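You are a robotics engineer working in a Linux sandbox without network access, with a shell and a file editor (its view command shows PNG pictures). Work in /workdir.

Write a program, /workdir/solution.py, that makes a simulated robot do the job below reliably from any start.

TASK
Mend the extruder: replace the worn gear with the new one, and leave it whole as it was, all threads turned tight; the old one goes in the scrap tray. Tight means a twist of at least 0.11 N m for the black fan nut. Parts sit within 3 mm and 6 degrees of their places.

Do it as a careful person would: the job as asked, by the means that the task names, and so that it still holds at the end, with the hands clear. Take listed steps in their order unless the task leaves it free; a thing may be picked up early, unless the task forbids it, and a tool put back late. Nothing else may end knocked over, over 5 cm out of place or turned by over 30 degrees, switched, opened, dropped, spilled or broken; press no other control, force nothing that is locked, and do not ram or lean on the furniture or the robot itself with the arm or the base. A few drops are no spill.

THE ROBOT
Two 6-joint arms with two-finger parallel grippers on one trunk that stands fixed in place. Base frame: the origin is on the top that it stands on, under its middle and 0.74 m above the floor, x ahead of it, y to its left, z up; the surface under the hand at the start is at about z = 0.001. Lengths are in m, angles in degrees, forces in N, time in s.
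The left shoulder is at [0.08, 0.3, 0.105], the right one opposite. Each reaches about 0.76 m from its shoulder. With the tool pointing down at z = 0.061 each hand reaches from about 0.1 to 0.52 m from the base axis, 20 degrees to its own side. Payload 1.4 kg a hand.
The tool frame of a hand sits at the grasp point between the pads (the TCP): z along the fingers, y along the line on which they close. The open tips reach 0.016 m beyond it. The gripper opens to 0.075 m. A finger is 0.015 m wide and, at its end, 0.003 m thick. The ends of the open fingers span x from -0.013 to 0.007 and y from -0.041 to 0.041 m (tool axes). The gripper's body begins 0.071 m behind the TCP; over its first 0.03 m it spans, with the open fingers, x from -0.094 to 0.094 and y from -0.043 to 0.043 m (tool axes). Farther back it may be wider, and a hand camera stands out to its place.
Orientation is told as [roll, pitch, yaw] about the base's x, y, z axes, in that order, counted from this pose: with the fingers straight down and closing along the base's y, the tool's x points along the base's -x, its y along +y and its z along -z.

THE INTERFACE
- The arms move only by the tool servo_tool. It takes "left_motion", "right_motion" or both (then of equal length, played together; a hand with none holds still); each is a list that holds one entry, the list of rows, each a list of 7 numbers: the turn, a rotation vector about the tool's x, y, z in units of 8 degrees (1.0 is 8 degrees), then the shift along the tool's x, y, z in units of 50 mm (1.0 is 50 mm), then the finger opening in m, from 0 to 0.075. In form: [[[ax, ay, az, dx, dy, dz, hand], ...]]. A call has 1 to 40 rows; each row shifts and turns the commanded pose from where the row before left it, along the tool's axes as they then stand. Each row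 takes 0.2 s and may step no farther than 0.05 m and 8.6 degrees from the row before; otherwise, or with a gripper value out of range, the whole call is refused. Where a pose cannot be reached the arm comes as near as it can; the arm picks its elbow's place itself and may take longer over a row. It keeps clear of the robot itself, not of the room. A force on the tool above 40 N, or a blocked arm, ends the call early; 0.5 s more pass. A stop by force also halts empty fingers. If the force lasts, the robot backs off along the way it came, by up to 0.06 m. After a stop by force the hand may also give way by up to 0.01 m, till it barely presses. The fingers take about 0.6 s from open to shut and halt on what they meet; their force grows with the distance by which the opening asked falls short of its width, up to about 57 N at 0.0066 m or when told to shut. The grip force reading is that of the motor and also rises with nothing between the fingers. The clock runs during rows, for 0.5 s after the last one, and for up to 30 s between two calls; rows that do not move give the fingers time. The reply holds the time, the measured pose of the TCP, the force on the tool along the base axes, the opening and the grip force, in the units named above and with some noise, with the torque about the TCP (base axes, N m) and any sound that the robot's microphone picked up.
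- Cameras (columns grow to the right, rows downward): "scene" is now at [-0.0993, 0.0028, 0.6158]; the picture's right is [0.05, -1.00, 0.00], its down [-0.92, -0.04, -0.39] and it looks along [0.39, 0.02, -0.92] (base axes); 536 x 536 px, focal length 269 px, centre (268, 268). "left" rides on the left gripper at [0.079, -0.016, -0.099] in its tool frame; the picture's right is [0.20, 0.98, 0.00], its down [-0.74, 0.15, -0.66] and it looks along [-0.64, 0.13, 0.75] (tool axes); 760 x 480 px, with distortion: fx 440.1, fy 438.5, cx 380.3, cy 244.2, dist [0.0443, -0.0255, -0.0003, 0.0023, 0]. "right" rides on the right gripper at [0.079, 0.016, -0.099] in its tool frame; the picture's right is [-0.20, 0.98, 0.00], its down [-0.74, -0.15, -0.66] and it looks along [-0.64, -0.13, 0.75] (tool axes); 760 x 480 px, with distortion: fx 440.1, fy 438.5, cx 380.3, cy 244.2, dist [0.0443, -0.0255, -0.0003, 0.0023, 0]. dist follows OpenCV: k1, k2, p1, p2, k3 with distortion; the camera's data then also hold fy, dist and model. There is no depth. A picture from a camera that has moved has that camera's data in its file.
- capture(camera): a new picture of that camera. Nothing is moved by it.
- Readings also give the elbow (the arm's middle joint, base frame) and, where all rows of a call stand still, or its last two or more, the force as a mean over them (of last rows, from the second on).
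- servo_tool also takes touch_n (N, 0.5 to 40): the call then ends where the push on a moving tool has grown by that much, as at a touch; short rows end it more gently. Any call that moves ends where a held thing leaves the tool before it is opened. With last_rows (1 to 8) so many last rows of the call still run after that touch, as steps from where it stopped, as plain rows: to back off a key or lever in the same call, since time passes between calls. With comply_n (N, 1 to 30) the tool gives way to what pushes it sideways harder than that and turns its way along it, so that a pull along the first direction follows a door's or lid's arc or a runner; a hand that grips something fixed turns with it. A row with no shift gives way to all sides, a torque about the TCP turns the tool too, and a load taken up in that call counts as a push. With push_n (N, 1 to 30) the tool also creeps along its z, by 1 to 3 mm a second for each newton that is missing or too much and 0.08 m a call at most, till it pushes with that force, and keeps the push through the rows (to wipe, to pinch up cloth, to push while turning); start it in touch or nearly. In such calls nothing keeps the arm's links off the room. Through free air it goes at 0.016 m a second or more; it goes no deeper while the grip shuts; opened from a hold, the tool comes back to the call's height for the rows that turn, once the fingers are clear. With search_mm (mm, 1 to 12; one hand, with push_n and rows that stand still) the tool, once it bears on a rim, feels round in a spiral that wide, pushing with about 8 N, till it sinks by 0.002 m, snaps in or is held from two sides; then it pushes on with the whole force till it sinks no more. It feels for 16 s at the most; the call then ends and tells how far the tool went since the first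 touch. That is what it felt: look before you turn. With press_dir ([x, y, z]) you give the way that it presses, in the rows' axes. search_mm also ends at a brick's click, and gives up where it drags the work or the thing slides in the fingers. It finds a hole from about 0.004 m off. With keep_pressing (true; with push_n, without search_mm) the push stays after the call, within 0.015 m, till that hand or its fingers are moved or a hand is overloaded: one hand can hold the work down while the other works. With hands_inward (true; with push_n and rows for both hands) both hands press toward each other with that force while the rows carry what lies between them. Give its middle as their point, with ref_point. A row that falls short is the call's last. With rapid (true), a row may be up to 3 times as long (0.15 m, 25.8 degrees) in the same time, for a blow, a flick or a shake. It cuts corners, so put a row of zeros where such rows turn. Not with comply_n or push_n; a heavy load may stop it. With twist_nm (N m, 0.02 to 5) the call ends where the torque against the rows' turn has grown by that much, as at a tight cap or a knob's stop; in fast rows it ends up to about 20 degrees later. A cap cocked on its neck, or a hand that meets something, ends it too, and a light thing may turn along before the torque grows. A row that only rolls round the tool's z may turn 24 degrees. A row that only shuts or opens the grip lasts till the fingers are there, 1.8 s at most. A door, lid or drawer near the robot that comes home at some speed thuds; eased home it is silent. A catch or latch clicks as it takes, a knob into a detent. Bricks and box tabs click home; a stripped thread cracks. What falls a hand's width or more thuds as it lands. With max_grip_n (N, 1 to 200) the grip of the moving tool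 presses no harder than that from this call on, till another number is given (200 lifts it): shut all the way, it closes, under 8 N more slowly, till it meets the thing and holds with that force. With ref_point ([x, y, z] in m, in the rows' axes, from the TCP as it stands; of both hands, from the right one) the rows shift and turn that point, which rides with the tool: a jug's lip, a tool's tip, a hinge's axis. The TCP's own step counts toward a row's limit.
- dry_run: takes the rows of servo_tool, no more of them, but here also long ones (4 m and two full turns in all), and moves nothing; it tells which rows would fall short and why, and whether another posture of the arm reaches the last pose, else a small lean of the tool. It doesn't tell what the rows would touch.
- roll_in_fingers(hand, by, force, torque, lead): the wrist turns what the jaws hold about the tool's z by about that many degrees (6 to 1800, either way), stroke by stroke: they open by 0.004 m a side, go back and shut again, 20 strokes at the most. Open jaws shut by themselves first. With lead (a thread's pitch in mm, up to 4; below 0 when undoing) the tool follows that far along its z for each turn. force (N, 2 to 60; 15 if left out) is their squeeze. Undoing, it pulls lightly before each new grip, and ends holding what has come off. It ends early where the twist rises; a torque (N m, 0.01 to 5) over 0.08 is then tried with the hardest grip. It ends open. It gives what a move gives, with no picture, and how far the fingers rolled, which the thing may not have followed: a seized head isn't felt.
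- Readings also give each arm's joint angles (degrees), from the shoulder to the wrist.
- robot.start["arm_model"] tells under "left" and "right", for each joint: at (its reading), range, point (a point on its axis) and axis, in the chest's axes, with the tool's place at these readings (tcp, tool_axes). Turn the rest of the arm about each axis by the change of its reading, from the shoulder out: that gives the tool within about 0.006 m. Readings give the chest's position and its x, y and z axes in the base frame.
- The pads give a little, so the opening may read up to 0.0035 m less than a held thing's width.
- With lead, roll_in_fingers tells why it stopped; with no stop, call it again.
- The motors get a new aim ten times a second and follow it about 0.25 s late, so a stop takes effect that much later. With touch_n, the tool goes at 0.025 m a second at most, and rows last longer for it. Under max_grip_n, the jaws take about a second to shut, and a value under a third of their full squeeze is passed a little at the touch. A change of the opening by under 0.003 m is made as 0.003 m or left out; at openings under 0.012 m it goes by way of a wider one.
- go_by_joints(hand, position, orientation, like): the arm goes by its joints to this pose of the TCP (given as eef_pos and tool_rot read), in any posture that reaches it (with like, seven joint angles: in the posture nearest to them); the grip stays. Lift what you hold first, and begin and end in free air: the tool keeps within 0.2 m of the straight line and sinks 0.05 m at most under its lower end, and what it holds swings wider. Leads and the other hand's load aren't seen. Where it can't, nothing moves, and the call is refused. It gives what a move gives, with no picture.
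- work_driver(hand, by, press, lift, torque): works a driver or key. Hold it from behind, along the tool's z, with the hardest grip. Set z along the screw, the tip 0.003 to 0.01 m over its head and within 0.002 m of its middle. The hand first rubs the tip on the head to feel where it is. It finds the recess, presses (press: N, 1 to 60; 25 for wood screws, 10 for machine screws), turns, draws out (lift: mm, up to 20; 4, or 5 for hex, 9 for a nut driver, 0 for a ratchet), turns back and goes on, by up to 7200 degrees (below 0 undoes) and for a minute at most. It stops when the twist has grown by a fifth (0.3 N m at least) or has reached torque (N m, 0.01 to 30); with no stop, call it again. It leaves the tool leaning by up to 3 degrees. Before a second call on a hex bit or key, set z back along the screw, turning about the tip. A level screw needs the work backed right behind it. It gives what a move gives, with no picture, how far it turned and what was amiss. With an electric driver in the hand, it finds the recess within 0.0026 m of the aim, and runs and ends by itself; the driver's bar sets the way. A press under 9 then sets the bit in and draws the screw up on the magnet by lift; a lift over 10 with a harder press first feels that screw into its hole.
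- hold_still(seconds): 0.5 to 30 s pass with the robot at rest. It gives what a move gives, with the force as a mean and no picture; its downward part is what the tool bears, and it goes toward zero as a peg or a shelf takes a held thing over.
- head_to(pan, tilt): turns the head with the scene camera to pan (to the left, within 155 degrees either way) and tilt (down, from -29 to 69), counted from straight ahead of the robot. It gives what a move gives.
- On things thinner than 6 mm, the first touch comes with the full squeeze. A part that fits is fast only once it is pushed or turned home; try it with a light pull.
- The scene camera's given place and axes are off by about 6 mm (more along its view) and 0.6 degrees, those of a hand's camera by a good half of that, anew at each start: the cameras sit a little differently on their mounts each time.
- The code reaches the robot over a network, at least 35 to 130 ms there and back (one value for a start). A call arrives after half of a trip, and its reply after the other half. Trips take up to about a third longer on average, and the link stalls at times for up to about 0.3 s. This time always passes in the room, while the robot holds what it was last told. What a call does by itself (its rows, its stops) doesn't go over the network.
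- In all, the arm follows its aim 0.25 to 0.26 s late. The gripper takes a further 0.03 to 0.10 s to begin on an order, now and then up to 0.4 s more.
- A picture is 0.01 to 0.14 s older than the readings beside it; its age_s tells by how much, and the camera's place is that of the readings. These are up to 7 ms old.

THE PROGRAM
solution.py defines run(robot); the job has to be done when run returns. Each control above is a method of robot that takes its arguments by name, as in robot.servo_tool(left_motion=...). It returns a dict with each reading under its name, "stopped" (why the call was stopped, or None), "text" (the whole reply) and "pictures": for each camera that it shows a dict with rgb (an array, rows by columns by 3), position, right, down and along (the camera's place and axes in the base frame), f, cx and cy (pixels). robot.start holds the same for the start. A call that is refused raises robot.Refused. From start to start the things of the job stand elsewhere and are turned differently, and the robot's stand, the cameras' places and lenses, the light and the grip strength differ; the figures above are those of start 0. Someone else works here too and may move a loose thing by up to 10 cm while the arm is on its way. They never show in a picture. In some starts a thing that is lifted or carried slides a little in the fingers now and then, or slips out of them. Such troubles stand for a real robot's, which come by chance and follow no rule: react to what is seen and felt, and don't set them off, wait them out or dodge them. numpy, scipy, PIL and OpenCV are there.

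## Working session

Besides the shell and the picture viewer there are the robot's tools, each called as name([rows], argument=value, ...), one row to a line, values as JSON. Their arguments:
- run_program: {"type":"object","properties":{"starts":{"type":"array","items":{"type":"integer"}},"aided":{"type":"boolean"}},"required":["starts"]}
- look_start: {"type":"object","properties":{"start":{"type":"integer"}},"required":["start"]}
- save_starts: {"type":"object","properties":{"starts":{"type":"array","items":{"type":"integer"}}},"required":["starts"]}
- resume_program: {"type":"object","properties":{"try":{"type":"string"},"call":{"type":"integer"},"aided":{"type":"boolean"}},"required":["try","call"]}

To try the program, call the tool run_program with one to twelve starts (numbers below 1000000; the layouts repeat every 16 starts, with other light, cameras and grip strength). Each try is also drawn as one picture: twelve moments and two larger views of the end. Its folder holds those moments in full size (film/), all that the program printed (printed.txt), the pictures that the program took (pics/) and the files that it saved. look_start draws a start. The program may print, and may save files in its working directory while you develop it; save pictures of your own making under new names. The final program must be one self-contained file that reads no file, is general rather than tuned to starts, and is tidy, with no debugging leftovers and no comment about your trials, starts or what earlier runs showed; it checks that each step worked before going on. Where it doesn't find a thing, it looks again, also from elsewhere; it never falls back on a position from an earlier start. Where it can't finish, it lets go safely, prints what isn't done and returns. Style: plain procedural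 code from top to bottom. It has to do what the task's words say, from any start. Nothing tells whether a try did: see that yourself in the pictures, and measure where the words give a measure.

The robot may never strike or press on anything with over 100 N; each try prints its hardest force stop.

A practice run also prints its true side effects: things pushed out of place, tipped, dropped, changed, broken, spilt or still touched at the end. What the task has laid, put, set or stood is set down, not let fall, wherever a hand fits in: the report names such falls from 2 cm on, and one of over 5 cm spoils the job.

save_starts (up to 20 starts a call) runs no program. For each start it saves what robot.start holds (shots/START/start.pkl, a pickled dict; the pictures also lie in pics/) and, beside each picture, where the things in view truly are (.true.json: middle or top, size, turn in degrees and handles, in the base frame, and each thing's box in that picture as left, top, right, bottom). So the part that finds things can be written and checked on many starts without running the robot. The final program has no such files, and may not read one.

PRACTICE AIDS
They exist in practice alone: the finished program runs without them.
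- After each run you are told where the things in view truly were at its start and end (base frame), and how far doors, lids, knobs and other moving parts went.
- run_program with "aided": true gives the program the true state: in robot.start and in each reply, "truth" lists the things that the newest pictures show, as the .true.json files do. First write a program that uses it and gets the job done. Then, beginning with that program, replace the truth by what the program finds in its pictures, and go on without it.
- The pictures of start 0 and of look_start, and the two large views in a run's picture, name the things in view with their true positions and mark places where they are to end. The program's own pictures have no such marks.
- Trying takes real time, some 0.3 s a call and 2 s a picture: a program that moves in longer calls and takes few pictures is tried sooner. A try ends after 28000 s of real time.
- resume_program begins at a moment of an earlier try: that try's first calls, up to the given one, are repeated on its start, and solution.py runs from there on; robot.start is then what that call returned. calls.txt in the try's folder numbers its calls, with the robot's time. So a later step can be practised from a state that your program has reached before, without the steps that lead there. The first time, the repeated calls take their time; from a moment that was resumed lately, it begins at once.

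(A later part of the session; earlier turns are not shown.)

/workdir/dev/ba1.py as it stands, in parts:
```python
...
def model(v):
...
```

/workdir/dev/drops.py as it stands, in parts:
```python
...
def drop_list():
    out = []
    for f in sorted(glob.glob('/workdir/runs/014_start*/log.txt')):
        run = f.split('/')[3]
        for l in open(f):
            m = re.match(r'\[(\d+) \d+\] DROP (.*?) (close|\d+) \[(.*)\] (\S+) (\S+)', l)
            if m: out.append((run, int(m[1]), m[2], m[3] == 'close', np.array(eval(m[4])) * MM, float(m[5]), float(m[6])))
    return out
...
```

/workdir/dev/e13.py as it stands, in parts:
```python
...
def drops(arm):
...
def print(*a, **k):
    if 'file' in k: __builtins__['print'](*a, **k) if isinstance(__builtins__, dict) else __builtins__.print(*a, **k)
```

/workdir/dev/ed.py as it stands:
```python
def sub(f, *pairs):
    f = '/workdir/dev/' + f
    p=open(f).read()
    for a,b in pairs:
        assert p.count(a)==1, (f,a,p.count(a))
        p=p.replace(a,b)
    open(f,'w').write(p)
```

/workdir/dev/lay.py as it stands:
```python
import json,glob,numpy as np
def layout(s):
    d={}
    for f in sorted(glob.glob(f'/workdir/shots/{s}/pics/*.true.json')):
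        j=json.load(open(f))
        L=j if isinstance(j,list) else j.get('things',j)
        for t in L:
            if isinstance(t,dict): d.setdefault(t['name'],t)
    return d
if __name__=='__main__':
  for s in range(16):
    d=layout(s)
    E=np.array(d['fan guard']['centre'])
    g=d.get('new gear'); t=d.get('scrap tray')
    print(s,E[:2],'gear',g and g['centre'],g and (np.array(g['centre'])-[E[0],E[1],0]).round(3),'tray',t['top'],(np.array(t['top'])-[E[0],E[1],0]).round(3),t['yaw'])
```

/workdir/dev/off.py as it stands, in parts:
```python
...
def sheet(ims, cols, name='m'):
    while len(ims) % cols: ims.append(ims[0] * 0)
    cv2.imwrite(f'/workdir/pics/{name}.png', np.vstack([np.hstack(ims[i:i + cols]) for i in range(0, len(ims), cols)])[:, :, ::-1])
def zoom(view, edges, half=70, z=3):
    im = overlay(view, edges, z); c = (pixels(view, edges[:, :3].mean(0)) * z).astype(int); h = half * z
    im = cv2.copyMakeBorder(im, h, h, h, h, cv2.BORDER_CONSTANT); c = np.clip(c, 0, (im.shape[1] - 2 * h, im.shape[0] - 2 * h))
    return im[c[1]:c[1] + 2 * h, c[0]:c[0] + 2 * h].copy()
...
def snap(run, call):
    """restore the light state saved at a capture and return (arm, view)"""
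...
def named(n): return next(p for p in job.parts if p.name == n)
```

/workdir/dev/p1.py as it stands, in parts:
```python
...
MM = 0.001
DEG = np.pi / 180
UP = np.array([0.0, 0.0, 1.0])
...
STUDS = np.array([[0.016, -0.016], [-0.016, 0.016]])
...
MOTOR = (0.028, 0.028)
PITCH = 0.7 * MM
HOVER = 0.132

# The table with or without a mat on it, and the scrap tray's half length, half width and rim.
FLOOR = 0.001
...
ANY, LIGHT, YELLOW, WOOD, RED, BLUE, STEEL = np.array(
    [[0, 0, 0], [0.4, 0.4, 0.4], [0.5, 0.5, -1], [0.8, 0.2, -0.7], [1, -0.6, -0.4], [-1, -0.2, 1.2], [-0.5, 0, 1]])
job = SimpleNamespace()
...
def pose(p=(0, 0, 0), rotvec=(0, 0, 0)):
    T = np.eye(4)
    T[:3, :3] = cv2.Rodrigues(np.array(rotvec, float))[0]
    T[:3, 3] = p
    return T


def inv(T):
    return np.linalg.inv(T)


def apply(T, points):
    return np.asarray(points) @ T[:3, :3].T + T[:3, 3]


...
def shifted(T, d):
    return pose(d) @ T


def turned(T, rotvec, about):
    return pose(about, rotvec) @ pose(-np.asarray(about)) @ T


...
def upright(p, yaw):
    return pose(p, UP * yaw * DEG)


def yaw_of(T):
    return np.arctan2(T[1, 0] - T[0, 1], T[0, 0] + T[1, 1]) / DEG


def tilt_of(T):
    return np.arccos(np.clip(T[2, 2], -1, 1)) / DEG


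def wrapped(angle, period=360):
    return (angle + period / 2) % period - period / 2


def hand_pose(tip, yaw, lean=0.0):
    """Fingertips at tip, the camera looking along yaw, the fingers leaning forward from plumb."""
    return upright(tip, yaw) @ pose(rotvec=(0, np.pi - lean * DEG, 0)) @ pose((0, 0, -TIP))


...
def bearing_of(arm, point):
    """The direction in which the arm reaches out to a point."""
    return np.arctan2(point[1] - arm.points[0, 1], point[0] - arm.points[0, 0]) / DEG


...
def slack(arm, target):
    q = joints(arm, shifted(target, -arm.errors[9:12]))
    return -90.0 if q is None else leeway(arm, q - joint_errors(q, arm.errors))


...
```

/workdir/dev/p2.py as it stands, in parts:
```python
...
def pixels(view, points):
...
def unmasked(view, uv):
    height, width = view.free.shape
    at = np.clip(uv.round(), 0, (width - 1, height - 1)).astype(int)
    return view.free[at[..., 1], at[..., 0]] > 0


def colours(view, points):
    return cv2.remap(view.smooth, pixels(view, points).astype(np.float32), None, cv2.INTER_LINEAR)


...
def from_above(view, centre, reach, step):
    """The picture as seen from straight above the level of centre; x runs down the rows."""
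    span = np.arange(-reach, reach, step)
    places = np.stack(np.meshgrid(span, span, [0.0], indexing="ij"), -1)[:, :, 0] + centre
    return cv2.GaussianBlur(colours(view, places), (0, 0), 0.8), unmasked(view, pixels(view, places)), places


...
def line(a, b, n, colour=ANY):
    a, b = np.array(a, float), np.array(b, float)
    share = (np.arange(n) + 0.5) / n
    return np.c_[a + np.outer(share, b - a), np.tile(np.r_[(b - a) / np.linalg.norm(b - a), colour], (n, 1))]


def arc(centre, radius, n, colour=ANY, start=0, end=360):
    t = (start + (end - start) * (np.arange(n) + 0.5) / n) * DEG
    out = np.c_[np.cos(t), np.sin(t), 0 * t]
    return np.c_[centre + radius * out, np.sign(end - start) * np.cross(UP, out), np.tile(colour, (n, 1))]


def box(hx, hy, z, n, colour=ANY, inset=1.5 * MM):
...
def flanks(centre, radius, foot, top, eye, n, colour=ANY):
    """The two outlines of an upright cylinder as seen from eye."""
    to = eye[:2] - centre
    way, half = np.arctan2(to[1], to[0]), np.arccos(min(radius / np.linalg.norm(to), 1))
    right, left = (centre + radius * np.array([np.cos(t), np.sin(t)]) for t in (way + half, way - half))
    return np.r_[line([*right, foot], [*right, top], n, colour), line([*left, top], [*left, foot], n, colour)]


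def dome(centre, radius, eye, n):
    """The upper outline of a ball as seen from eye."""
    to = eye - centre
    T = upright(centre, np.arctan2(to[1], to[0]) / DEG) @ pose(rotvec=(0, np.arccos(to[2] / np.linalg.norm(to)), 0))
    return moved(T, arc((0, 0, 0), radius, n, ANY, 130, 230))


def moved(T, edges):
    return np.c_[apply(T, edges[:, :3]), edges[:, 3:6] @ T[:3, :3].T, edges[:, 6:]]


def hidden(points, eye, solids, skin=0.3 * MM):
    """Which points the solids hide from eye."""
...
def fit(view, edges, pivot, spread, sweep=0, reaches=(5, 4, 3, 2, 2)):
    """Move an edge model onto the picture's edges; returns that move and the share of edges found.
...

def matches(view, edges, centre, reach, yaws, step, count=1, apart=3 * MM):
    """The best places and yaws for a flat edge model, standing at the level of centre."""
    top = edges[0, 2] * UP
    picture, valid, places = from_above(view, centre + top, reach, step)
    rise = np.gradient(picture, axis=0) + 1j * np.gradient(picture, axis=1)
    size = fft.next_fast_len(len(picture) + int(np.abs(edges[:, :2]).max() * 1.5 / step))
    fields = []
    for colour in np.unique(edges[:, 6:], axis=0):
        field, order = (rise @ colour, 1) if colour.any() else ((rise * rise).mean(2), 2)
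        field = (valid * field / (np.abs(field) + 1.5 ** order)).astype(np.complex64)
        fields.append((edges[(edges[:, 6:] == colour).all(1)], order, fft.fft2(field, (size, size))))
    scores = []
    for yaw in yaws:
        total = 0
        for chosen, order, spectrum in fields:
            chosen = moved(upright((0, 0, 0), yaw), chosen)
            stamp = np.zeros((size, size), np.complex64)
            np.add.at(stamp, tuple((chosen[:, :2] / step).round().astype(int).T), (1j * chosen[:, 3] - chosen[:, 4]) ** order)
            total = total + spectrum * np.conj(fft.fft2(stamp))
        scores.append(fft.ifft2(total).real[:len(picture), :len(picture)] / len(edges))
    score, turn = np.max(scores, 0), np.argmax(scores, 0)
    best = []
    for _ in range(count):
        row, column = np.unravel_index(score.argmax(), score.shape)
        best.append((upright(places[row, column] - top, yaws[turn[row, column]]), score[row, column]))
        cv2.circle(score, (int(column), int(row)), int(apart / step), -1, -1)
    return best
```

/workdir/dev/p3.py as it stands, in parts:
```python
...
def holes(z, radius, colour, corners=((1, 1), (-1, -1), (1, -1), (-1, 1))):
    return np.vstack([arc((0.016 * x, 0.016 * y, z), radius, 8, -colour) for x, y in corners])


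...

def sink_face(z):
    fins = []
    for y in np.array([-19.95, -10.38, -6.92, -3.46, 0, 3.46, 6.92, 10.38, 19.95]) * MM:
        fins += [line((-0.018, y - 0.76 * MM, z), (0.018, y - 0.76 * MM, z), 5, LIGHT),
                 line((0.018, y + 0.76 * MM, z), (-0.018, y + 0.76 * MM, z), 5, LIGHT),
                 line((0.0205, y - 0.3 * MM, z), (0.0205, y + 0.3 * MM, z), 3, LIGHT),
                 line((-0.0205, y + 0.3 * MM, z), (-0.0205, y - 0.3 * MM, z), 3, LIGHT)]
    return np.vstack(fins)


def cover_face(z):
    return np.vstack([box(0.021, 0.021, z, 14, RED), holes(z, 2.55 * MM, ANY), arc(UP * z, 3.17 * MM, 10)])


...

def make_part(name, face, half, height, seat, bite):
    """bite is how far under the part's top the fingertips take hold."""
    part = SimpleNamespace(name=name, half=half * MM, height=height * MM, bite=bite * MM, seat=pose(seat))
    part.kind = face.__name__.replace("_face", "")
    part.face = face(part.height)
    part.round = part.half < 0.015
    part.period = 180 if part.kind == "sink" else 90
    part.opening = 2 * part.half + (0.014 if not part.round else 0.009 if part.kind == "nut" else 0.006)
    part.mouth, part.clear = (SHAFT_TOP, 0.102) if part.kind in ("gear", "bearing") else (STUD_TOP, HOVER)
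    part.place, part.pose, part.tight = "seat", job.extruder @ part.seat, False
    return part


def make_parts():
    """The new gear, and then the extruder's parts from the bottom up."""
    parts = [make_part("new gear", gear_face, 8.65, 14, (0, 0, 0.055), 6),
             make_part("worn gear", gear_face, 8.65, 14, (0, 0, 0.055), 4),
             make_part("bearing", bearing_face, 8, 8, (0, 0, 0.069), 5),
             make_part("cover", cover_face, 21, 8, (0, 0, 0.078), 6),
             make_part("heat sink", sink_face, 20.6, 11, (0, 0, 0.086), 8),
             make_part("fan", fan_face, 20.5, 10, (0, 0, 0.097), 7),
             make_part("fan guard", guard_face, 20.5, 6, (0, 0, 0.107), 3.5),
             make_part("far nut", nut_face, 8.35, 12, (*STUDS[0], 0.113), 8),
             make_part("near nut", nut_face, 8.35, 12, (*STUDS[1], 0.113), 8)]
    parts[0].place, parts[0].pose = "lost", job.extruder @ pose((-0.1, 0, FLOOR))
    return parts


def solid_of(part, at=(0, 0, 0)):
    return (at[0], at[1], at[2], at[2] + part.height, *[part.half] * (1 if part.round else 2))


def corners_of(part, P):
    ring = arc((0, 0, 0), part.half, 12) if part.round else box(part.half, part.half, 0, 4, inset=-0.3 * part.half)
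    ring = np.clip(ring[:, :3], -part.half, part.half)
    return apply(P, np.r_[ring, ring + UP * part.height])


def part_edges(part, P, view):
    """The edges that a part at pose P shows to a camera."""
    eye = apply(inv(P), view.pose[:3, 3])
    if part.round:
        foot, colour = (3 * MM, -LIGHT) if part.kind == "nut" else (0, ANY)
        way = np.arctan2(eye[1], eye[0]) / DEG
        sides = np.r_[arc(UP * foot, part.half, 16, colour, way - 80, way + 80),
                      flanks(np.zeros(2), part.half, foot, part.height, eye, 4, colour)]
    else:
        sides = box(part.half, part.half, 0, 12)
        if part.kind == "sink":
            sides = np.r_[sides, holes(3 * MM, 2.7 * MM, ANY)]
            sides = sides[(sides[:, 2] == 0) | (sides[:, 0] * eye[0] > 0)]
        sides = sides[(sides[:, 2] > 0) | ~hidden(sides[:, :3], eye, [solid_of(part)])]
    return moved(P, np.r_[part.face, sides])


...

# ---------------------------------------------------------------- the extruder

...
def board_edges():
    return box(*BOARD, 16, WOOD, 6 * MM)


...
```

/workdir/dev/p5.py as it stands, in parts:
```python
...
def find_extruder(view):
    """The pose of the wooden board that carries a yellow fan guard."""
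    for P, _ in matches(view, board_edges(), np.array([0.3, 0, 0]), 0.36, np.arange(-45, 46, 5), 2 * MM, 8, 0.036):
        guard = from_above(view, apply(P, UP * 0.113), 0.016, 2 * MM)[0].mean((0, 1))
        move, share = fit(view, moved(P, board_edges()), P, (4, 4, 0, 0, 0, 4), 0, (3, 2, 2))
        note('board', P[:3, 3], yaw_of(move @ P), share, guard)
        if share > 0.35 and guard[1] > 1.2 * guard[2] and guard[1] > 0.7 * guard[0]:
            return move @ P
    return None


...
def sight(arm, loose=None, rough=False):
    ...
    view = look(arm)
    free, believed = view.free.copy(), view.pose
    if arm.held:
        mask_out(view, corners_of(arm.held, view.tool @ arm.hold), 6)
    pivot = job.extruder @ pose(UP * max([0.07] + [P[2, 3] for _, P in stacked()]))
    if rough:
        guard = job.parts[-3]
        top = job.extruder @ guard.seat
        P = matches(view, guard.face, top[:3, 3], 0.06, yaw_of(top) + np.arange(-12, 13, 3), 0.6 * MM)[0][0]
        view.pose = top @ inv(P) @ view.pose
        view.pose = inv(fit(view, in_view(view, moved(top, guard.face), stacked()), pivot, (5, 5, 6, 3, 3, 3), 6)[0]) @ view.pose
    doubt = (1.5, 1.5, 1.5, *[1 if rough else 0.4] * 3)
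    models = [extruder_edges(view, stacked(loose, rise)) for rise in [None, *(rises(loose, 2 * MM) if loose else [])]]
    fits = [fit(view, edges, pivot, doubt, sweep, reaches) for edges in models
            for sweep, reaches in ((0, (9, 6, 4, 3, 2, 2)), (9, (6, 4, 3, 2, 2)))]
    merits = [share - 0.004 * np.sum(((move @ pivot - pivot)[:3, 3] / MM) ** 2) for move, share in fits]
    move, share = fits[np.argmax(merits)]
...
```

View /workdir/pics/m.png

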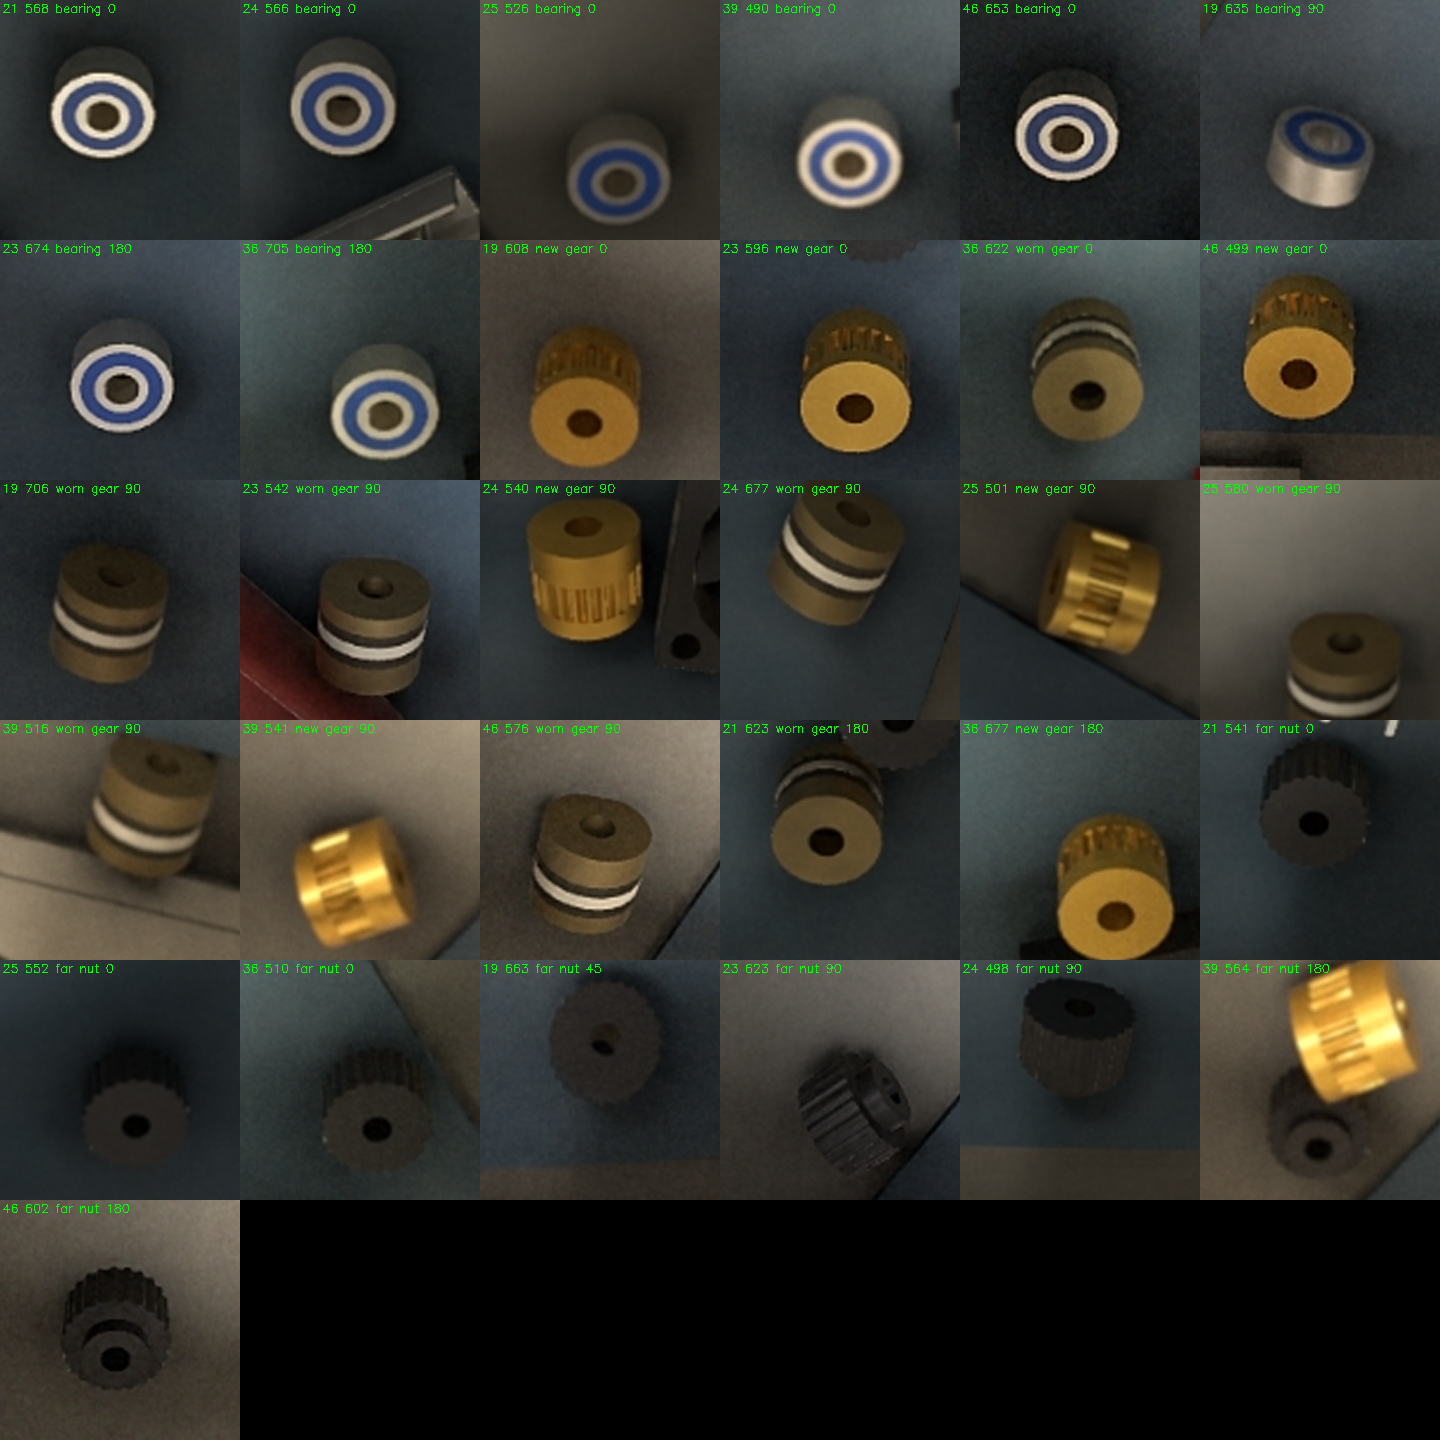

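```bash
cd /workdir/dev; cat > _t.py <<'E'
from off import *
arm, view = snap('014_start46', 499)
print(arm.side, arm.range / DEG, job.extruder[:3, 3])
for p in [(0.2, 0.12), (0.3, 0.2), (0.38, 0.15), (0.42, 0.05), (0.25, -0.08)]:
    p = np.r_[p, 0.01]; print(p, 'dist', np.linalg.norm((p - arm.points[0])[:2]).round(2))
    print('     ', ' '.join(f'{t:4d}' for t in range(-180, 180, 20)))
    for lean in (-50, -40, -30, 0, 30, 40, 50):
        print(f'{lean:4d} ', ' '.join(f'{min(slack(arm, hand_pose(p + UP * z, bearing_of(arm, p) + t, lean)) for z in (0, .035)):4.0f}' for t in range(-180, 180, 20)))
E
python3 _t.py; cat fake.py
```

```text
left [[-148.  173.]
 [ -88.  118.]
 [   2.  175.]
 [ -88.   88.]
 [   2.  178.]
 [-118.  118.]] [0.31 0.07 0.  ]
[0.2  0.12 0.01] dist 0.23
      -180 -160 -140 -120 -100  -80  -60  -40  -20    0   20   40   60   80  100  120  140  160
 -50   -55   -3   14   31   21   10    1   -6  -10  -11   -9   -5    3   12   23   29   11  -15
 -40   -56   -9   16   30   25   16    8    1   -2   -3   -2    2    9   17   27   28   14  -20
 -30   -56  -16   16   31   27   20   14    9    5    5    6    9   14   21   28   29    7  -26
   0   -58  -33   -9   13   28   29   29   29   29   29   29   29   29   28   26    5  -17  -41
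  30   -59  -44  -30  -13    6   27   34   29   25   24   25   29   35   19   -2  -21  -37  -51
  40   -59  -48  -35  -22   -5   16   31   23   17   15   17   24   33    8  -12  -29  -42  -54
  50   -59  -50  -41  -30  -16    4   30   17    9    6   10   19   22   -5  -23  -37  -47  -56
[0.3  0.2  0.01] dist 0.26
      -180 -160 -140 -120 -100  -80  -60  -40  -20    0   20   40   60   80  100  120  140  160
 -50   -64  -19   14   33   24   10   -1  -10  -15  -17  -15  -10   -1   10   24   33   14  -24
 -40   -64  -21   13   33   27   15    6   -2   -7   -8   -7   -2    6   15   27   33    8  -26
 -30   -64  -24    7   32   29   20   12    6    2    1    2    6   12   20   29   28    2  -29
   0   -64  -35  -12   10   29   29   29   29   29   29   29   29   29   29   26    5  -17  -40
  30   -64  -45  -30  -13    6   27   39   34   30   28   30   34   39   23    1  -18  -35  -50
  40   -64  -48  -36  -21   -4   18   37   27   21   19   21   27   37   13   -9  -26  -40  -53
  50   -64  -51  -41  -29  -14    7   35   21   12    9   12   21   31    2  -19  -34  -46  -55
[0.38 0.15 0.01] dist 0.35
      -180 -160 -140 -120 -100  -80  -60  -40  -20    0   20   40   60   80  100  120  140  160
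 -50   -60  -33   -3   30   24    2  -17  -90  -90  -90  -90  -90  -17    2   24   25   -8  -38
 -40   -60  -32   -3   26   27    9   -7  -23  -90  -90  -90  -23   -7    9   28   21   -8  -37
 -30   -60  -32   -4   21   29   15    2   -9  -18  -22  -18   -9    2   15   29   16   -9  -37
   0   -60  -37  -14    7   27   26   25   24   23   23   23   24   25   26   23    2  -19  -42
  30   -60  -44  -28  -11    9   28   42   52   48   46   48   52   41   27    4  -16  -33  -49
  40   -60  -47  -34  -18    1   25   46   44   37   35   37   44   46   20   -4  -23  -38  -52
  50   -60  -50  -39  -26   -8   17   38   36   27   24   27   36   40   12  -13  -31  -44  -55
[0.42 0.05 0.01] dist 0.44
      -180 -160 -140 -120 -100  -80  -60  -40  -20    0   20   40   60   80  100  120  140  160
 -50   -59  -37  -11   20   18  -19  -90  -90  -90  -90  -90  -90  -90  -17   20   14  -17  -43
 -40   -59  -35   -9   19   21   -7  -90  -90  -90  -90  -90  -90  -90   -6   22   13  -15  -41
 -30   -59  -34   -9   16   22    1  -90  -90  -90  -90  -90  -90  -90    2   23   11  -14  -40
   0   -59  -37  -15    6   18   16   13   11    9    8    9   11   13   16   18    1  -21  -43
  30   -90  -90  -31  -11    5   21   37   50   57   60   57   49   37   21    4  -15  -90  -90
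  40   -90  -90  -90  -90   -3   21   44   58   56   54   57   60   43   20   -4  -90  -90  -90
  50   -90  -90  -90  -90  -14   18   39   50   45   42   45   52   41   17  -15  -90  -90  -90
[ 0.25 -0.08  0.01] dist 0.42
      -180 -160 -140 -120 -100  -80  -60  -40  -20    0   20   40   60   80  100  120  140  160
 -50   -58  -36   -9   23   18  -15  -90  -90  -90  -90  -90  -90  -90  -11   22   14  -17  -43
 -40   -58  -34   -7   20   21   -5  -90  -90  -90  -90  -90  -90  -90   -2   24   13  -15  -41
 -30   -58  -33   -7   18   23    3  -90  -90  -90  -90  -90  -90  -90    5   25   10  -15  -41
   0   -58  -36  -14    7   20   18   15   13   12   11   12   13   16   18   20   -0  -21  -43
  30   -90  -90  -27   -9    7   23   39   51   58   60   58   50   37   21    5  -15  -33  -90
  40   -90  -90  -90  -23   -0   23   45   59   54   51   54   60   43   20   -3  -26  -90  -90
  50   -90  -90  -90  -90  -10   21   39   50   42   40   43   51   41   15  -13  -90  -90  -90
# kinematic stand-in: checks the planner and the program's flow on all layouts, with true places instead of vision
import sys, json, pickle, os, time
for _k in range(1, 7): exec(compile(open(f'/workdir/dev/p{_k}.py').read(), f'p{_k}.py', 'exec'))
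exec(open('/workdir/dev/dbg.py').read())
from lay import layout
draw = truth = checkpoint = state = lambda *a: None
class Fake:
    class Refused(Exception): pass
    def __init__(s, n):
        s.start = pickle.load(open(f'/workdir/shots/{n}/start.pkl', 'rb')); s.r = dict(s.start); s.t = 0; s.calls = 0; s.pics = 0
        job.robot = s; job.reply = s.start
        s.arms = {k: make_arm(k) for k in ('left', 'right')}; s.T = {k: read_pose(a) for k, a in s.arms.items()}
        s.minslack = 99; s.ming = 9; s.turn = 0
    def rep(s):
        s.calls += 1; r = dict(s.r, stopped=None, text='', time_s=s.t)
        for k, T in s.T.items():
            r[k + '_eef_pos'] = T[:3, 3]; r[k + '_tool_rot'] = Rotation.from_matrix((T @ pose(rotvec=(0, -np.pi, 0)))[:3, :3]).as_euler('xyz', degrees=True)
        return r
    def servo_tool(s, left_motion=None, right_motion=None, rapid=False, **o):
        k = 'left' if left_motion else 'right'; rows = (left_motion or right_motion)[0]
        for r in rows:
            r = np.array(r); lim = 3 if rapid else 1
            if np.linalg.norm(r[:3]) * 8 > 8.6 * lim or np.linalg.norm(r[3:6]) > lim or not 0 <= r[6] <= .075: raise s.Refused(f'row {r}')
            s.T[k] = s.T[k] @ pose(r[3:6] * .05, r[:3] * 8 * DEG)
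            sl = slack(s.arms[k], s.T[k])
            if sl < 0 and s.calls != getattr(s,'lc',0): s.lc = s.calls; import traceback; note('LIMIT', sl, tip_of(s.T[k]), facing(s.T[k]), joints(s.arms[k], s.T[k]) / DEG, [f.name for f in traceback.extract_stack()[4:-3]])
            s.minslack = min(s.minslack, sl)
        w = rows[-1][6]
        if w == 0: w = 2 * CUR[0].half - MM
        s.r[k + '_grip_width'] = w; s.t += .2 * len(rows) + .65 + (.6 if 'max_grip_n' in o else 0)
        return s.rep()
    def hold_still(s, seconds): s.t += seconds; return s.rep()
CUR = [None]
_bring = bring
def bring(arm, part, goal):
    CUR[0] = part; t = job.robot.r.t; _bring(arm, part, goal); LOG.append(f'{part.name}>{goal} {job.robot.r.t - t:.0f}')
def survey():
    v = prepare(job.robot.start['pictures']['scene']); E = D['fan guard']['centre']
    job.extruder = find_extruder(v); off = np.r_[E[:2], 0] - job.extruder[:3, 3]; job.bare = bare_places(v); job.bare[:, :3] += off
    job.extruder = pose((E[0], E[1], 0)); job.parts = make_parts(); T = D['scrap tray']; job.tray = upright((*T['top'][:2], 0), T['yaw'])
def find_mount(arm):
    arm.mount = pose((.079, 0, -.099))
    for turn, lean in ((0.4, 25),): travel(arm, overlook(arm, 0.165, -turn * bearing_of(arm, job.extruder[:3, 3]), lean))
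def look(arm): job.robot.r.pics += 1; return SimpleNamespace(tool=where(arm), pose=where(arm) @ arm.mount)
def sight(arm, loose=None, rough=False):
    if len(arm.sightings) < 5: arm.sightings.append(0)
    return look(arm)
def mask_out(*a): pass
def find_tray(*a): return job.tray
def check_hold(arm, view): pass
def spot(part, view, centre, reach, ruled_out=()):
    if part.name == 'new gear' and part.place == 'lost':
        return pose(G) if np.abs(G - centre).max() < .1 else None
    return part.pose
def spot_threaded(part, view):
    P = job.extruder @ part.seat
    return shifted(P, UP * .004) if part.kind == 'nut' and part.pose[2, 3] > .115 else P
def unscrew(arm, part):
    end, lean = part.grasp; reach_in(arm, part, (end - STROKE, lean)); take_hold(arm, part); stroke(arm, part, end - STROKE, end); swing_back(arm, part, end - STROKE, 1); take_hold(arm, part); stroke(arm, part, end - STROKE, end)
    part.pose = part.pose @ upright((0, 0, 0), 0)
def screw_on(arm, part):
    reach_in(arm, part, part.grasp); part.tight = True; part.place = 'seat'; slide(arm, shifted(where(arm), UP * .018))
_lower = lower
def ring_colour(*a): return np.array([200, 50, 50])
def lower(arm, target):
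    if not arm.held and tip_of(target)[2] < 0: target = shifted(target, UP * (FLOOR + .0015 - tip_of(target)[2]))
    if arm.held:
        z = (target @ arm.hold)[2, 3]; floor = arm.held.seat[2, 3] if np.linalg.norm(rel(target @ arm.hold)[:2]) < 30 else FLOOR
        target = shifted(target, UP * max(0, floor - z))
    return _lower(arm, target)
_note = note
def note(*a):
    if a[0] in ('LIMIT', 'MISHAP') or len(sys.argv) > 2: _note(*a)
    if a[0] == 'park at': PARK.append(tuple(a[1][:2].round().astype(int).tolist()))
    if a[0] == 'grasp': GR.append(a[2] and (round(a[2][0]), a[2][1]))
    if a[0] == 'scrap at': GR.append(('tray', round(a[2])))
for n in eval(sys.argv[1]):
    D = layout(n); LOG = []; PARK = []; GR = []; DBG.calls = 0
    E = np.array(D['fan guard']['centre'])
    G = np.r_[(D['new gear']['centre'][:2] if 'new gear' in D else E[:2] + {2: (.085, -.025), 4: (-.07, -.025)}[n]), FLOOR]
    f = Fake(n); t = time.time(); run(f)
    print(n, job.arm.side, 'sim %.0fs cpu %.0fs calls %d pics %d slack %.1f' % (f.t, time.time() - t, f.calls, f.pics, f.minslack), GR, PARK, sep='\n   ')
    if len(sys.argv) > 2: print(LOG)
```

```bash
cd /workdir; mkdir -p bak/v013; cp dev/p?.py bak/v013/
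cd dev; cat ed.py; cat > _e.py <<'E'
from ed import sub
import re
s = open('p2.py').read()
s = s[:s.index('def matches(')] + '''def matches(view, poses, model, centre, reach, step, count=1, apart=3 * MM):
    """The best of some poses about centre, each shifted level by up to reach; model gives the edges at a pose."""
    picture, valid, places = from_above(view, centre, reach, step)
    rise, eye = np.gradient(picture, axis=0) + 1j * np.gradient(picture, axis=1), view.pose[:3, 3]

    def flat(points):
        return (eye + (points - eye) * (centre[2] - eye[2]) / (points[:, 2:] - eye[2]) - centre) @ (1, 1j, 0) / step

    size = fft.next_fast_len(len(picture) + int(1.5 * np.abs(flat(model(poses[0])[:, :3])).max()))
    spectra, scores = {}, []
    for P in poses:
        edges, total = model(P), 0
        at = flat(edges[:, :3])
        normals = 1j * np.exp(1j * np.angle(flat(edges[:, :3] + 0.1 * MM * edges[:, 3:6]) - at))
        for colour in set(map(tuple, edges[:, 6:])):
            order, chosen = 1 if any(colour) else 2, (edges[:, 6:] == colour).all(1)
            if colour not in spectra:
                field = rise @ colour if any(colour) else (rise * rise).mean(2)
                field = valid * field / (np.abs(field) + 1.5 ** order)
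                spectra[colour] = fft.fft2(field.astype(np.complex64), (size, size))
            stamp = np.zeros((size, size), np.complex64)
            np.add.at(stamp, tuple(np.round([at[chosen].real, at[chosen].imag]).astype(int) % size), normals[chosen] ** order)
            total = total + spectra[colour] * np.conj(fft.fft2(stamp))
        scores.append(fft.ifft2(total).real[:len(picture), :len(picture)] / len(edges))
    score, which = np.max(scores, 0), np.argmax(scores, 0)
    best = []
    for _ in range(count):
        row, column = np.unravel_index(score.argmax(), score.shape)
        best.append(shifted(poses[which[row, column]], places[row, column] - centre))
        cv2.circle(score, (int(column), int(row)), int(apart / step), -1, -1)
    return best


def flat_matches(view, edges, centre, yaws, *extent):
    """The best upright poses on the level of centre for a flat edge model."""
    poses = [upright(centre, yaw) for yaw in yaws]
    return matches(view, poses, lambda P: moved(P, edges), centre + UP * edges[0, 2], *extent)
'''
s = s.replace('''def dome(''', '''def cylinder(radius, foot, top, eye, n, colour):
    """The outline of a cylinder about the z axis as seen from eye: lower end, flanks and upper end."""
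    way = np.arctan2(eye[1], eye[0]) / DEG
    lower = (way - 80, way + 80) if eye[2] > foot else (way + 260, way + 100)
    upper = (way + 100, way + 260) if eye[2] > top else (way + 80, way - 80)
    length = (top - foot) / radius * np.linalg.norm(eye[:2]) / np.linalg.norm(eye)
    return [arc(UP * foot, radius, n, colour, *lower), flanks(np.zeros(2), radius, foot, top, eye, int(n * length / 3) + 1, colour),
            arc(UP * top, radius, n, colour, *upper)]


def dome(''')
open('p2.py', 'w').write(s)

sub('p3.py', ('''def sink_face(z):''', '''def fan_back(z):
    return np.vstack([box(0.0205, 0.0205, z, 12), holes(z, 2.5 * MM, ANY), arc(UP * z, 17.4 * MM, 28)])


def sink_face(z):'''),
('''def cover_face(z):''', '''def sink_back(z):
    return np.vstack([box(0.0206, 0.0206, z, 14), holes(z, 2.7 * MM, ANY)])


def cover_face(z):'''),
('''def make_part(name, face, half, height, seat, bite):
    """bite is how far under the part's top the fingertips take hold."""''', '''def nut_back(z):
    return np.vstack([arc(UP * (z - COLLAR[1]), 8.3 * MM, 28), arc(UP * z, COLLAR[0], 20), arc(UP * z, 2.2 * MM, 12, -LIGHT)])


def make_part(name, face, half, height, seat, bite, back=None):
    """bite is how far under its top a part is held; one without a back of its own may lie either way up."""'''),
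('''    part.face = face(part.height)
''', '''    part.face, part.back, part.reversible = face(part.height), (back or face)(part.height), back is None
    part.middle, part.flip = UP * part.height / 2, pose(UP * part.height, (np.pi, 0, 0))
'''),
('part.place, part.pose, part.tight = "seat", job.extruder @ part.seat, False', 'part.place, part.pose, part.tight, part.sure = "seat", job.extruder @ part.seat, False, False'),
('(0, 0, 0.086), 8)', '(0, 0, 0.086), 8, sink_back)'), ('(0, 0, 0.097), 7)', '(0, 0, 0.097), 7, fan_back)'),
('(*STUDS[0], 0.113), 8)', '(*STUDS[0], 0.113), 8, nut_back)'), ('(*STUDS[1], 0.113), 8)', '(*STUDS[1], 0.113), 8, nut_back)'))
s = open('p3.py').read()
s = s[:s.index('def part_edges(')] + '''def level_of(part, P):
    return corners_of(part, P)[:, 2].min()


def footing(part, P):
    """The point under a part's middle, at the level of its lowest corner."""
    return np.r_[apply(P, part.middle)[:2], level_of(part, P)]


def stood(part, P, point):
    """A pose turned like P, with its footing at point."""
    return shifted(P, point - footing(part, P))


def lean_of(P):
    """How far a part leans from the nearest way of lying flat: upright, on its side or upside down."""
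    return wrapped(tilt_of(P), 90)


def flattened(P, about):
    axis = np.cross(P[:3, 2], UP)
    return turned(P, axis / (np.linalg.norm(axis) + 1e-12) * lean_of(P) * DEG, about)


def rests(part, point):
    """Sets of poses in which a fallen part may lie at a point: flat, on its side, or propped up by something."""
    tips = (0, 90, 35) if part.round else (0, 90, 12, 24)
    for tip in sorted({*tips, *(() if part.reversible else 180 - np.array(tips))} - {145}):
        flat, pace = tip % 180 == 0, 15 if part.round else 7.5
        yaws = np.arange(0, 1 if part.round else part.period, pace) if flat else np.arange(0, 360, pace)
        spins = (0,) if flat else range(0, part.period, 90)
        yield [stood(part, upright(point, yaw) @ pose(rotvec=(0, tip * DEG, 0)) @ upright((0, 0, 0), spin), point)
               for yaw in yaws for spin in spins]


def alike(part, P, before):
    """Of the poses in which a part looks as it does at P, the one that is turned least from before."""
    if part.reversible and P[:3, 2] @ (before[:3, 2] + 2 * UP) < 0:
        P = P @ part.flip
    spin = yaw_of(inv(P) @ before)
    return P @ upright((0, 0, 0), spin - (0 if part.round else wrapped(spin, part.period)))


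def shown_end(part, P, view):
    """Which face of a part a camera sees: 1 for the top, -1 for the back, 0 for neither."""
    eye = apply(inv(P), view.pose[:3, 3]) - part.middle
    return np.sign(eye[2]) * (abs(eye[2]) - part.height / 2 > 0.2 * np.linalg.norm(eye))


def part_edges(part, P, view):
    """The edges that a part at pose P shows to a camera."""
    eye, end = apply(inv(P), view.pose[:3, 3]), shown_end(part, P, view)
    if part.round:
        foot, colour = (COLLAR[1], -LIGHT) if part.kind == "nut" else (0, ANY)
        edges, solids = cylinder(part.half, foot, part.height, eye, 16, colour), []
    else:
        corners = np.array([[1, 1, 0], [1, -1, 0], [-1, -1, 0], [-1, 1, 0]]) * part.half
        sides = np.vstack([line(a, a + 2 * part.middle, 1 if end else 4) for a in corners])
        edges = [box(part.half, part.half, 0, 12), sides, box(part.half, part.half, part.height, 12)]
        edges = [some[~hidden(some[:, :3], eye, [solid_of(part)])] for some in edges]
    if end > 0:
        edges[2] = part.face
    if end < 0:
        edges[0] = moved(part.flip, part.back)
    if part.kind == "sink" and end > 0:
        bores = holes(3 * MM, 2.7 * MM, ANY)
        edges.append(bores[bores[:, 0] * eye[0] > 0])
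    if part.kind == "nut" and end <= 0:
        edges = np.vstack(edges + ([] if end else cylinder(COLLAR[0], 0, COLLAR[1], eye, 10, colour)[:2]))
        solids = [(0, 0, 0, COLLAR[1], COLLAR[0]), (0, 0, COLLAR[1], part.height, part.half)]
        edges = [edges[~hidden(edges[:, :3], eye, solids)]]
    return moved(P, np.vstack(edges))


def ring_colour(view, P, radius):
    ring = apply(P, arc((0, 0, 0), radius, 24)[:, :3])
    shown = colours(view, ring[None])[0][unmasked(view, pixels(view, ring))]
    return np.median(shown, axis=0) + 3 if len(shown) else np.ones(3)


def looks_like(part, P, view):
    """Whether a thing at P has the colours that tell a part from others of its shape."""
    end = shown_end(part, P, view)
    face = P @ pose(part.middle * (1 + end)) if end else shifted(view.pose, apply(P, part.middle) - view.pose[:3, 3])
    red, green, blue = ring_colour(view, face, (4 if not end else 5.4 if part.round else 19) * MM)
    dark = red < min(1.8 * blue, 150) and blue < 1.6 * red
    labelled = ring_colour(view, face, 4 * MM)[1] > 1.5 * green
    return {"bearing": blue > 1.15 * red if end else red < 1.5 * blue,
            "gear": red > min(1.4 * blue, 150) and red > blue and green > 0.55 * red,
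            "nut": dark, "fan": dark and labelled == (end > 0), "sink": red < 1.7 * blue,
            "cover": red > 1.6 * green, "guard": green > 1.3 * blue and green > 0.6 * red}[part.kind]


''' + s[s.index('# ---------------------------------------------------------------- the extruder'):]
open('p3.py', 'w').write(s)
sub('p1.py', ('PITCH = 0.7 * MM\n', 'PITCH = 0.7 * MM\nCOLLAR = (4.6 * MM, 3 * MM)\n'))
sub('p5.py', ('for P, _ in matches(view, board_edges(), np.array([0.3, 0, 0]), 0.36, np.arange(-45, 46, 5), 2 * MM, 8, 0.036):',
              'for P in flat_matches(view, board_edges(), np.array([0.3, 0, 0]), np.arange(-45, 46, 5), 0.36, 2 * MM, 8, 0.036):'),
 ('P = matches(view, guard.face, top[:3, 3], 0.06, yaw_of(top) + np.arange(-12, 13, 3), 0.6 * MM)[0][0]',
  'P = flat_matches(view, guard.face, top[:3, 3], yaw_of(top) + np.arange(-12, 13, 3), 0.06, 0.6 * MM)[0]'))
E
python3 _e.py
cat > t13.py <<'E'
# local all-rest matching at the true place (close views), to check the models
from drops import *
import time
def best_fits(part, view, point):
    out = []
    for poses in rests(part, point):
        P = matches(view, poses, lambda P: part_edges(part, P, view), apply(poses[0], part.middle), 2 * part.half + .008, 0.8 * MM if not part.round else .6 * MM)[0]
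        edges = part_edges(part, P, view)
        t = 5 if abs(lean_of(P)) > 1 else 3 if part.round else 1
        move, share = fit(view, edges, pose(apply(P, part.middle)), (2, 2, 3, t, t, 5), 0, (4, 3, 2, 2))
        out.append((share, tilt_of(P), move @ P))
    return out
kinds = sys.argv[1].split(','); ims = []
for run, call, name, close, c, yaw, tilt in sorted(drop_list(), key=lambda d: (d[2].split()[-1], d[6])):
    if close and name.split()[-1] in kinds:
        arm, view = snap(run, call); part = named(name); t0 = time.time()
        point = (c + job.extruder[:3, 3]) * (1, 1, 0) + UP * FLOOR
        fits = best_fits(part, view, point)
        share, tip, P = max(fits, key=lambda f: f[0] * (1 if looks_like(part, f[2], view) else .5))
        print(run[9:], call, name, int(tilt), '->', round(tilt_of(P)), 'OK ' if abs(tilt_of(P) - (min(tilt, 180 - tilt) if part.reversible else tilt)) < 12 else 'BAD', ' '.join(f'{f[1]:.0f}:{f[0]:.2f}{"" if looks_like(part, f[2], view) else "x"}' for f in fits), '%.1fs' % (time.time() - t0))
        ims.append(cv2.resize(zoom(view, part_edges(part, P, view), 90 if not part.round else 45, 2 if not part.round else 4), (300, 300), interpolation=cv2.INTER_AREA))
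sheet(ims, 6)
E
python3 t13.py gear,bearing,nut
```

```text
def sub(f, *pairs):
    f = '/workdir/dev/' + f
    p=open(f).read()
    for a,b in pairs:
        assert p.count(a)==1, (f,a,p.count(a))
        p=p.replace(a,b)
    open(f,'w').write(p)
21 568 bearing 0 -> 3 OK  0:0.92 35:0.54 90:0.44 0.1s
24 566 bearing 0 -> 2 OK  0:0.95 35:0.47 90:0.39 0.1s
25 526 bearing 0 -> 4 OK  0:0.98 35:0.45 90:0.41 0.1s
39 490 bearing 0 -> 4 OK  0:0.86 35:0.42 90:0.43 0.1s
46 653 bearing 0 -> 3 OK  0:0.96 35:0.46 90:0.47 0.1s
19 635 bearing 90 -> 89 OK  0:0.32 35:0.38x 90:0.84 0.1s
23 674 bearing 180 -> 3 OK  0:0.94 35:0.46 90:0.43 0.1s
36 705 bearing 180 -> 5 OK  0:0.90 35:0.45 90:0.50 0.1s
19 608 new gear 0 -> 1 OK  0:0.99 35:0.41 90:0.46 0.1s
23 596 new gear 0 -> 0 OK  0:0.92 35:0.44 90:0.50 0.1s
36 622 worn gear 0 -> 0 OK  0:0.92 35:0.68 90:0.48 0.1s
46 499 new gear 0 -> 1 OK  0:0.97 35:0.49 90:0.46 0.1s
19 706 worn gear 90 -> 89 OK  0:0.37 35:0.56 90:0.90 0.1s
23 542 worn gear 90 -> 91 OK  0:0.45 35:0.54 90:0.95 0.1s
24 540 new gear 90 -> 89 OK  0:0.47 35:0.57 90:0.96 0.1s
24 677 worn gear 90 -> 90 OK  0:0.29 35:0.47x 90:0.96 0.1s
25 501 new gear 90 -> 90 OK  0:0.41 35:0.41 90:0.83 0.1s
25 580 worn gear 90 -> 39 BAD 0:0.41 35:0.46 90:0.29 0.1s
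39 516 worn gear 90 -> 90 OK  0:0.24 35:0.41x 90:0.76 0.1s
39 541 new gear 90 -> 92 OK  0:0.36 35:0.45 90:0.74 0.1s
46 576 worn gear 90 -> 91 OK  0:0.54 35:0.51 90:0.89 0.1s
21 623 worn gear 180 -> 1 OK  0:0.88 35:0.66 90:0.52 0.1s
36 677 new gear 180 -> 2 OK  0:0.99 35:0.41 90:0.34 0.1s
21 541 far nut 0 -> 2 OK  0:0.75 35:0.39 90:0.37 180:0.46 0.1s
25 552 far nut 0 -> 0 OK  0:0.87 35:0.35 90:0.33 180:0.48 0.1s
36 510 far nut 0 -> 1 OK  0:0.90 35:0.47 90:0.40 180:0.39 0.1s
19 663 far nut 45 -> 39 OK  0:0.48 35:0.65 90:0.24 180:0.36 0.1s
23 623 far nut 90 -> 29 BAD 0:0.40 35:0.45 90:0.45 180:0.39 0.1s
24 498 far nut 90 -> 90 OK  0:0.33 35:0.42 90:0.77 180:0.18 0.1s
39 564 far nut 180 -> 179 OK  0:0.39x 35:0.40 90:0.36 180:0.54 0.1s
46 602 far nut 180 -> 1 BAD 0:0.75 35:0.52 90:0.48 180:0.74 0.1s
```

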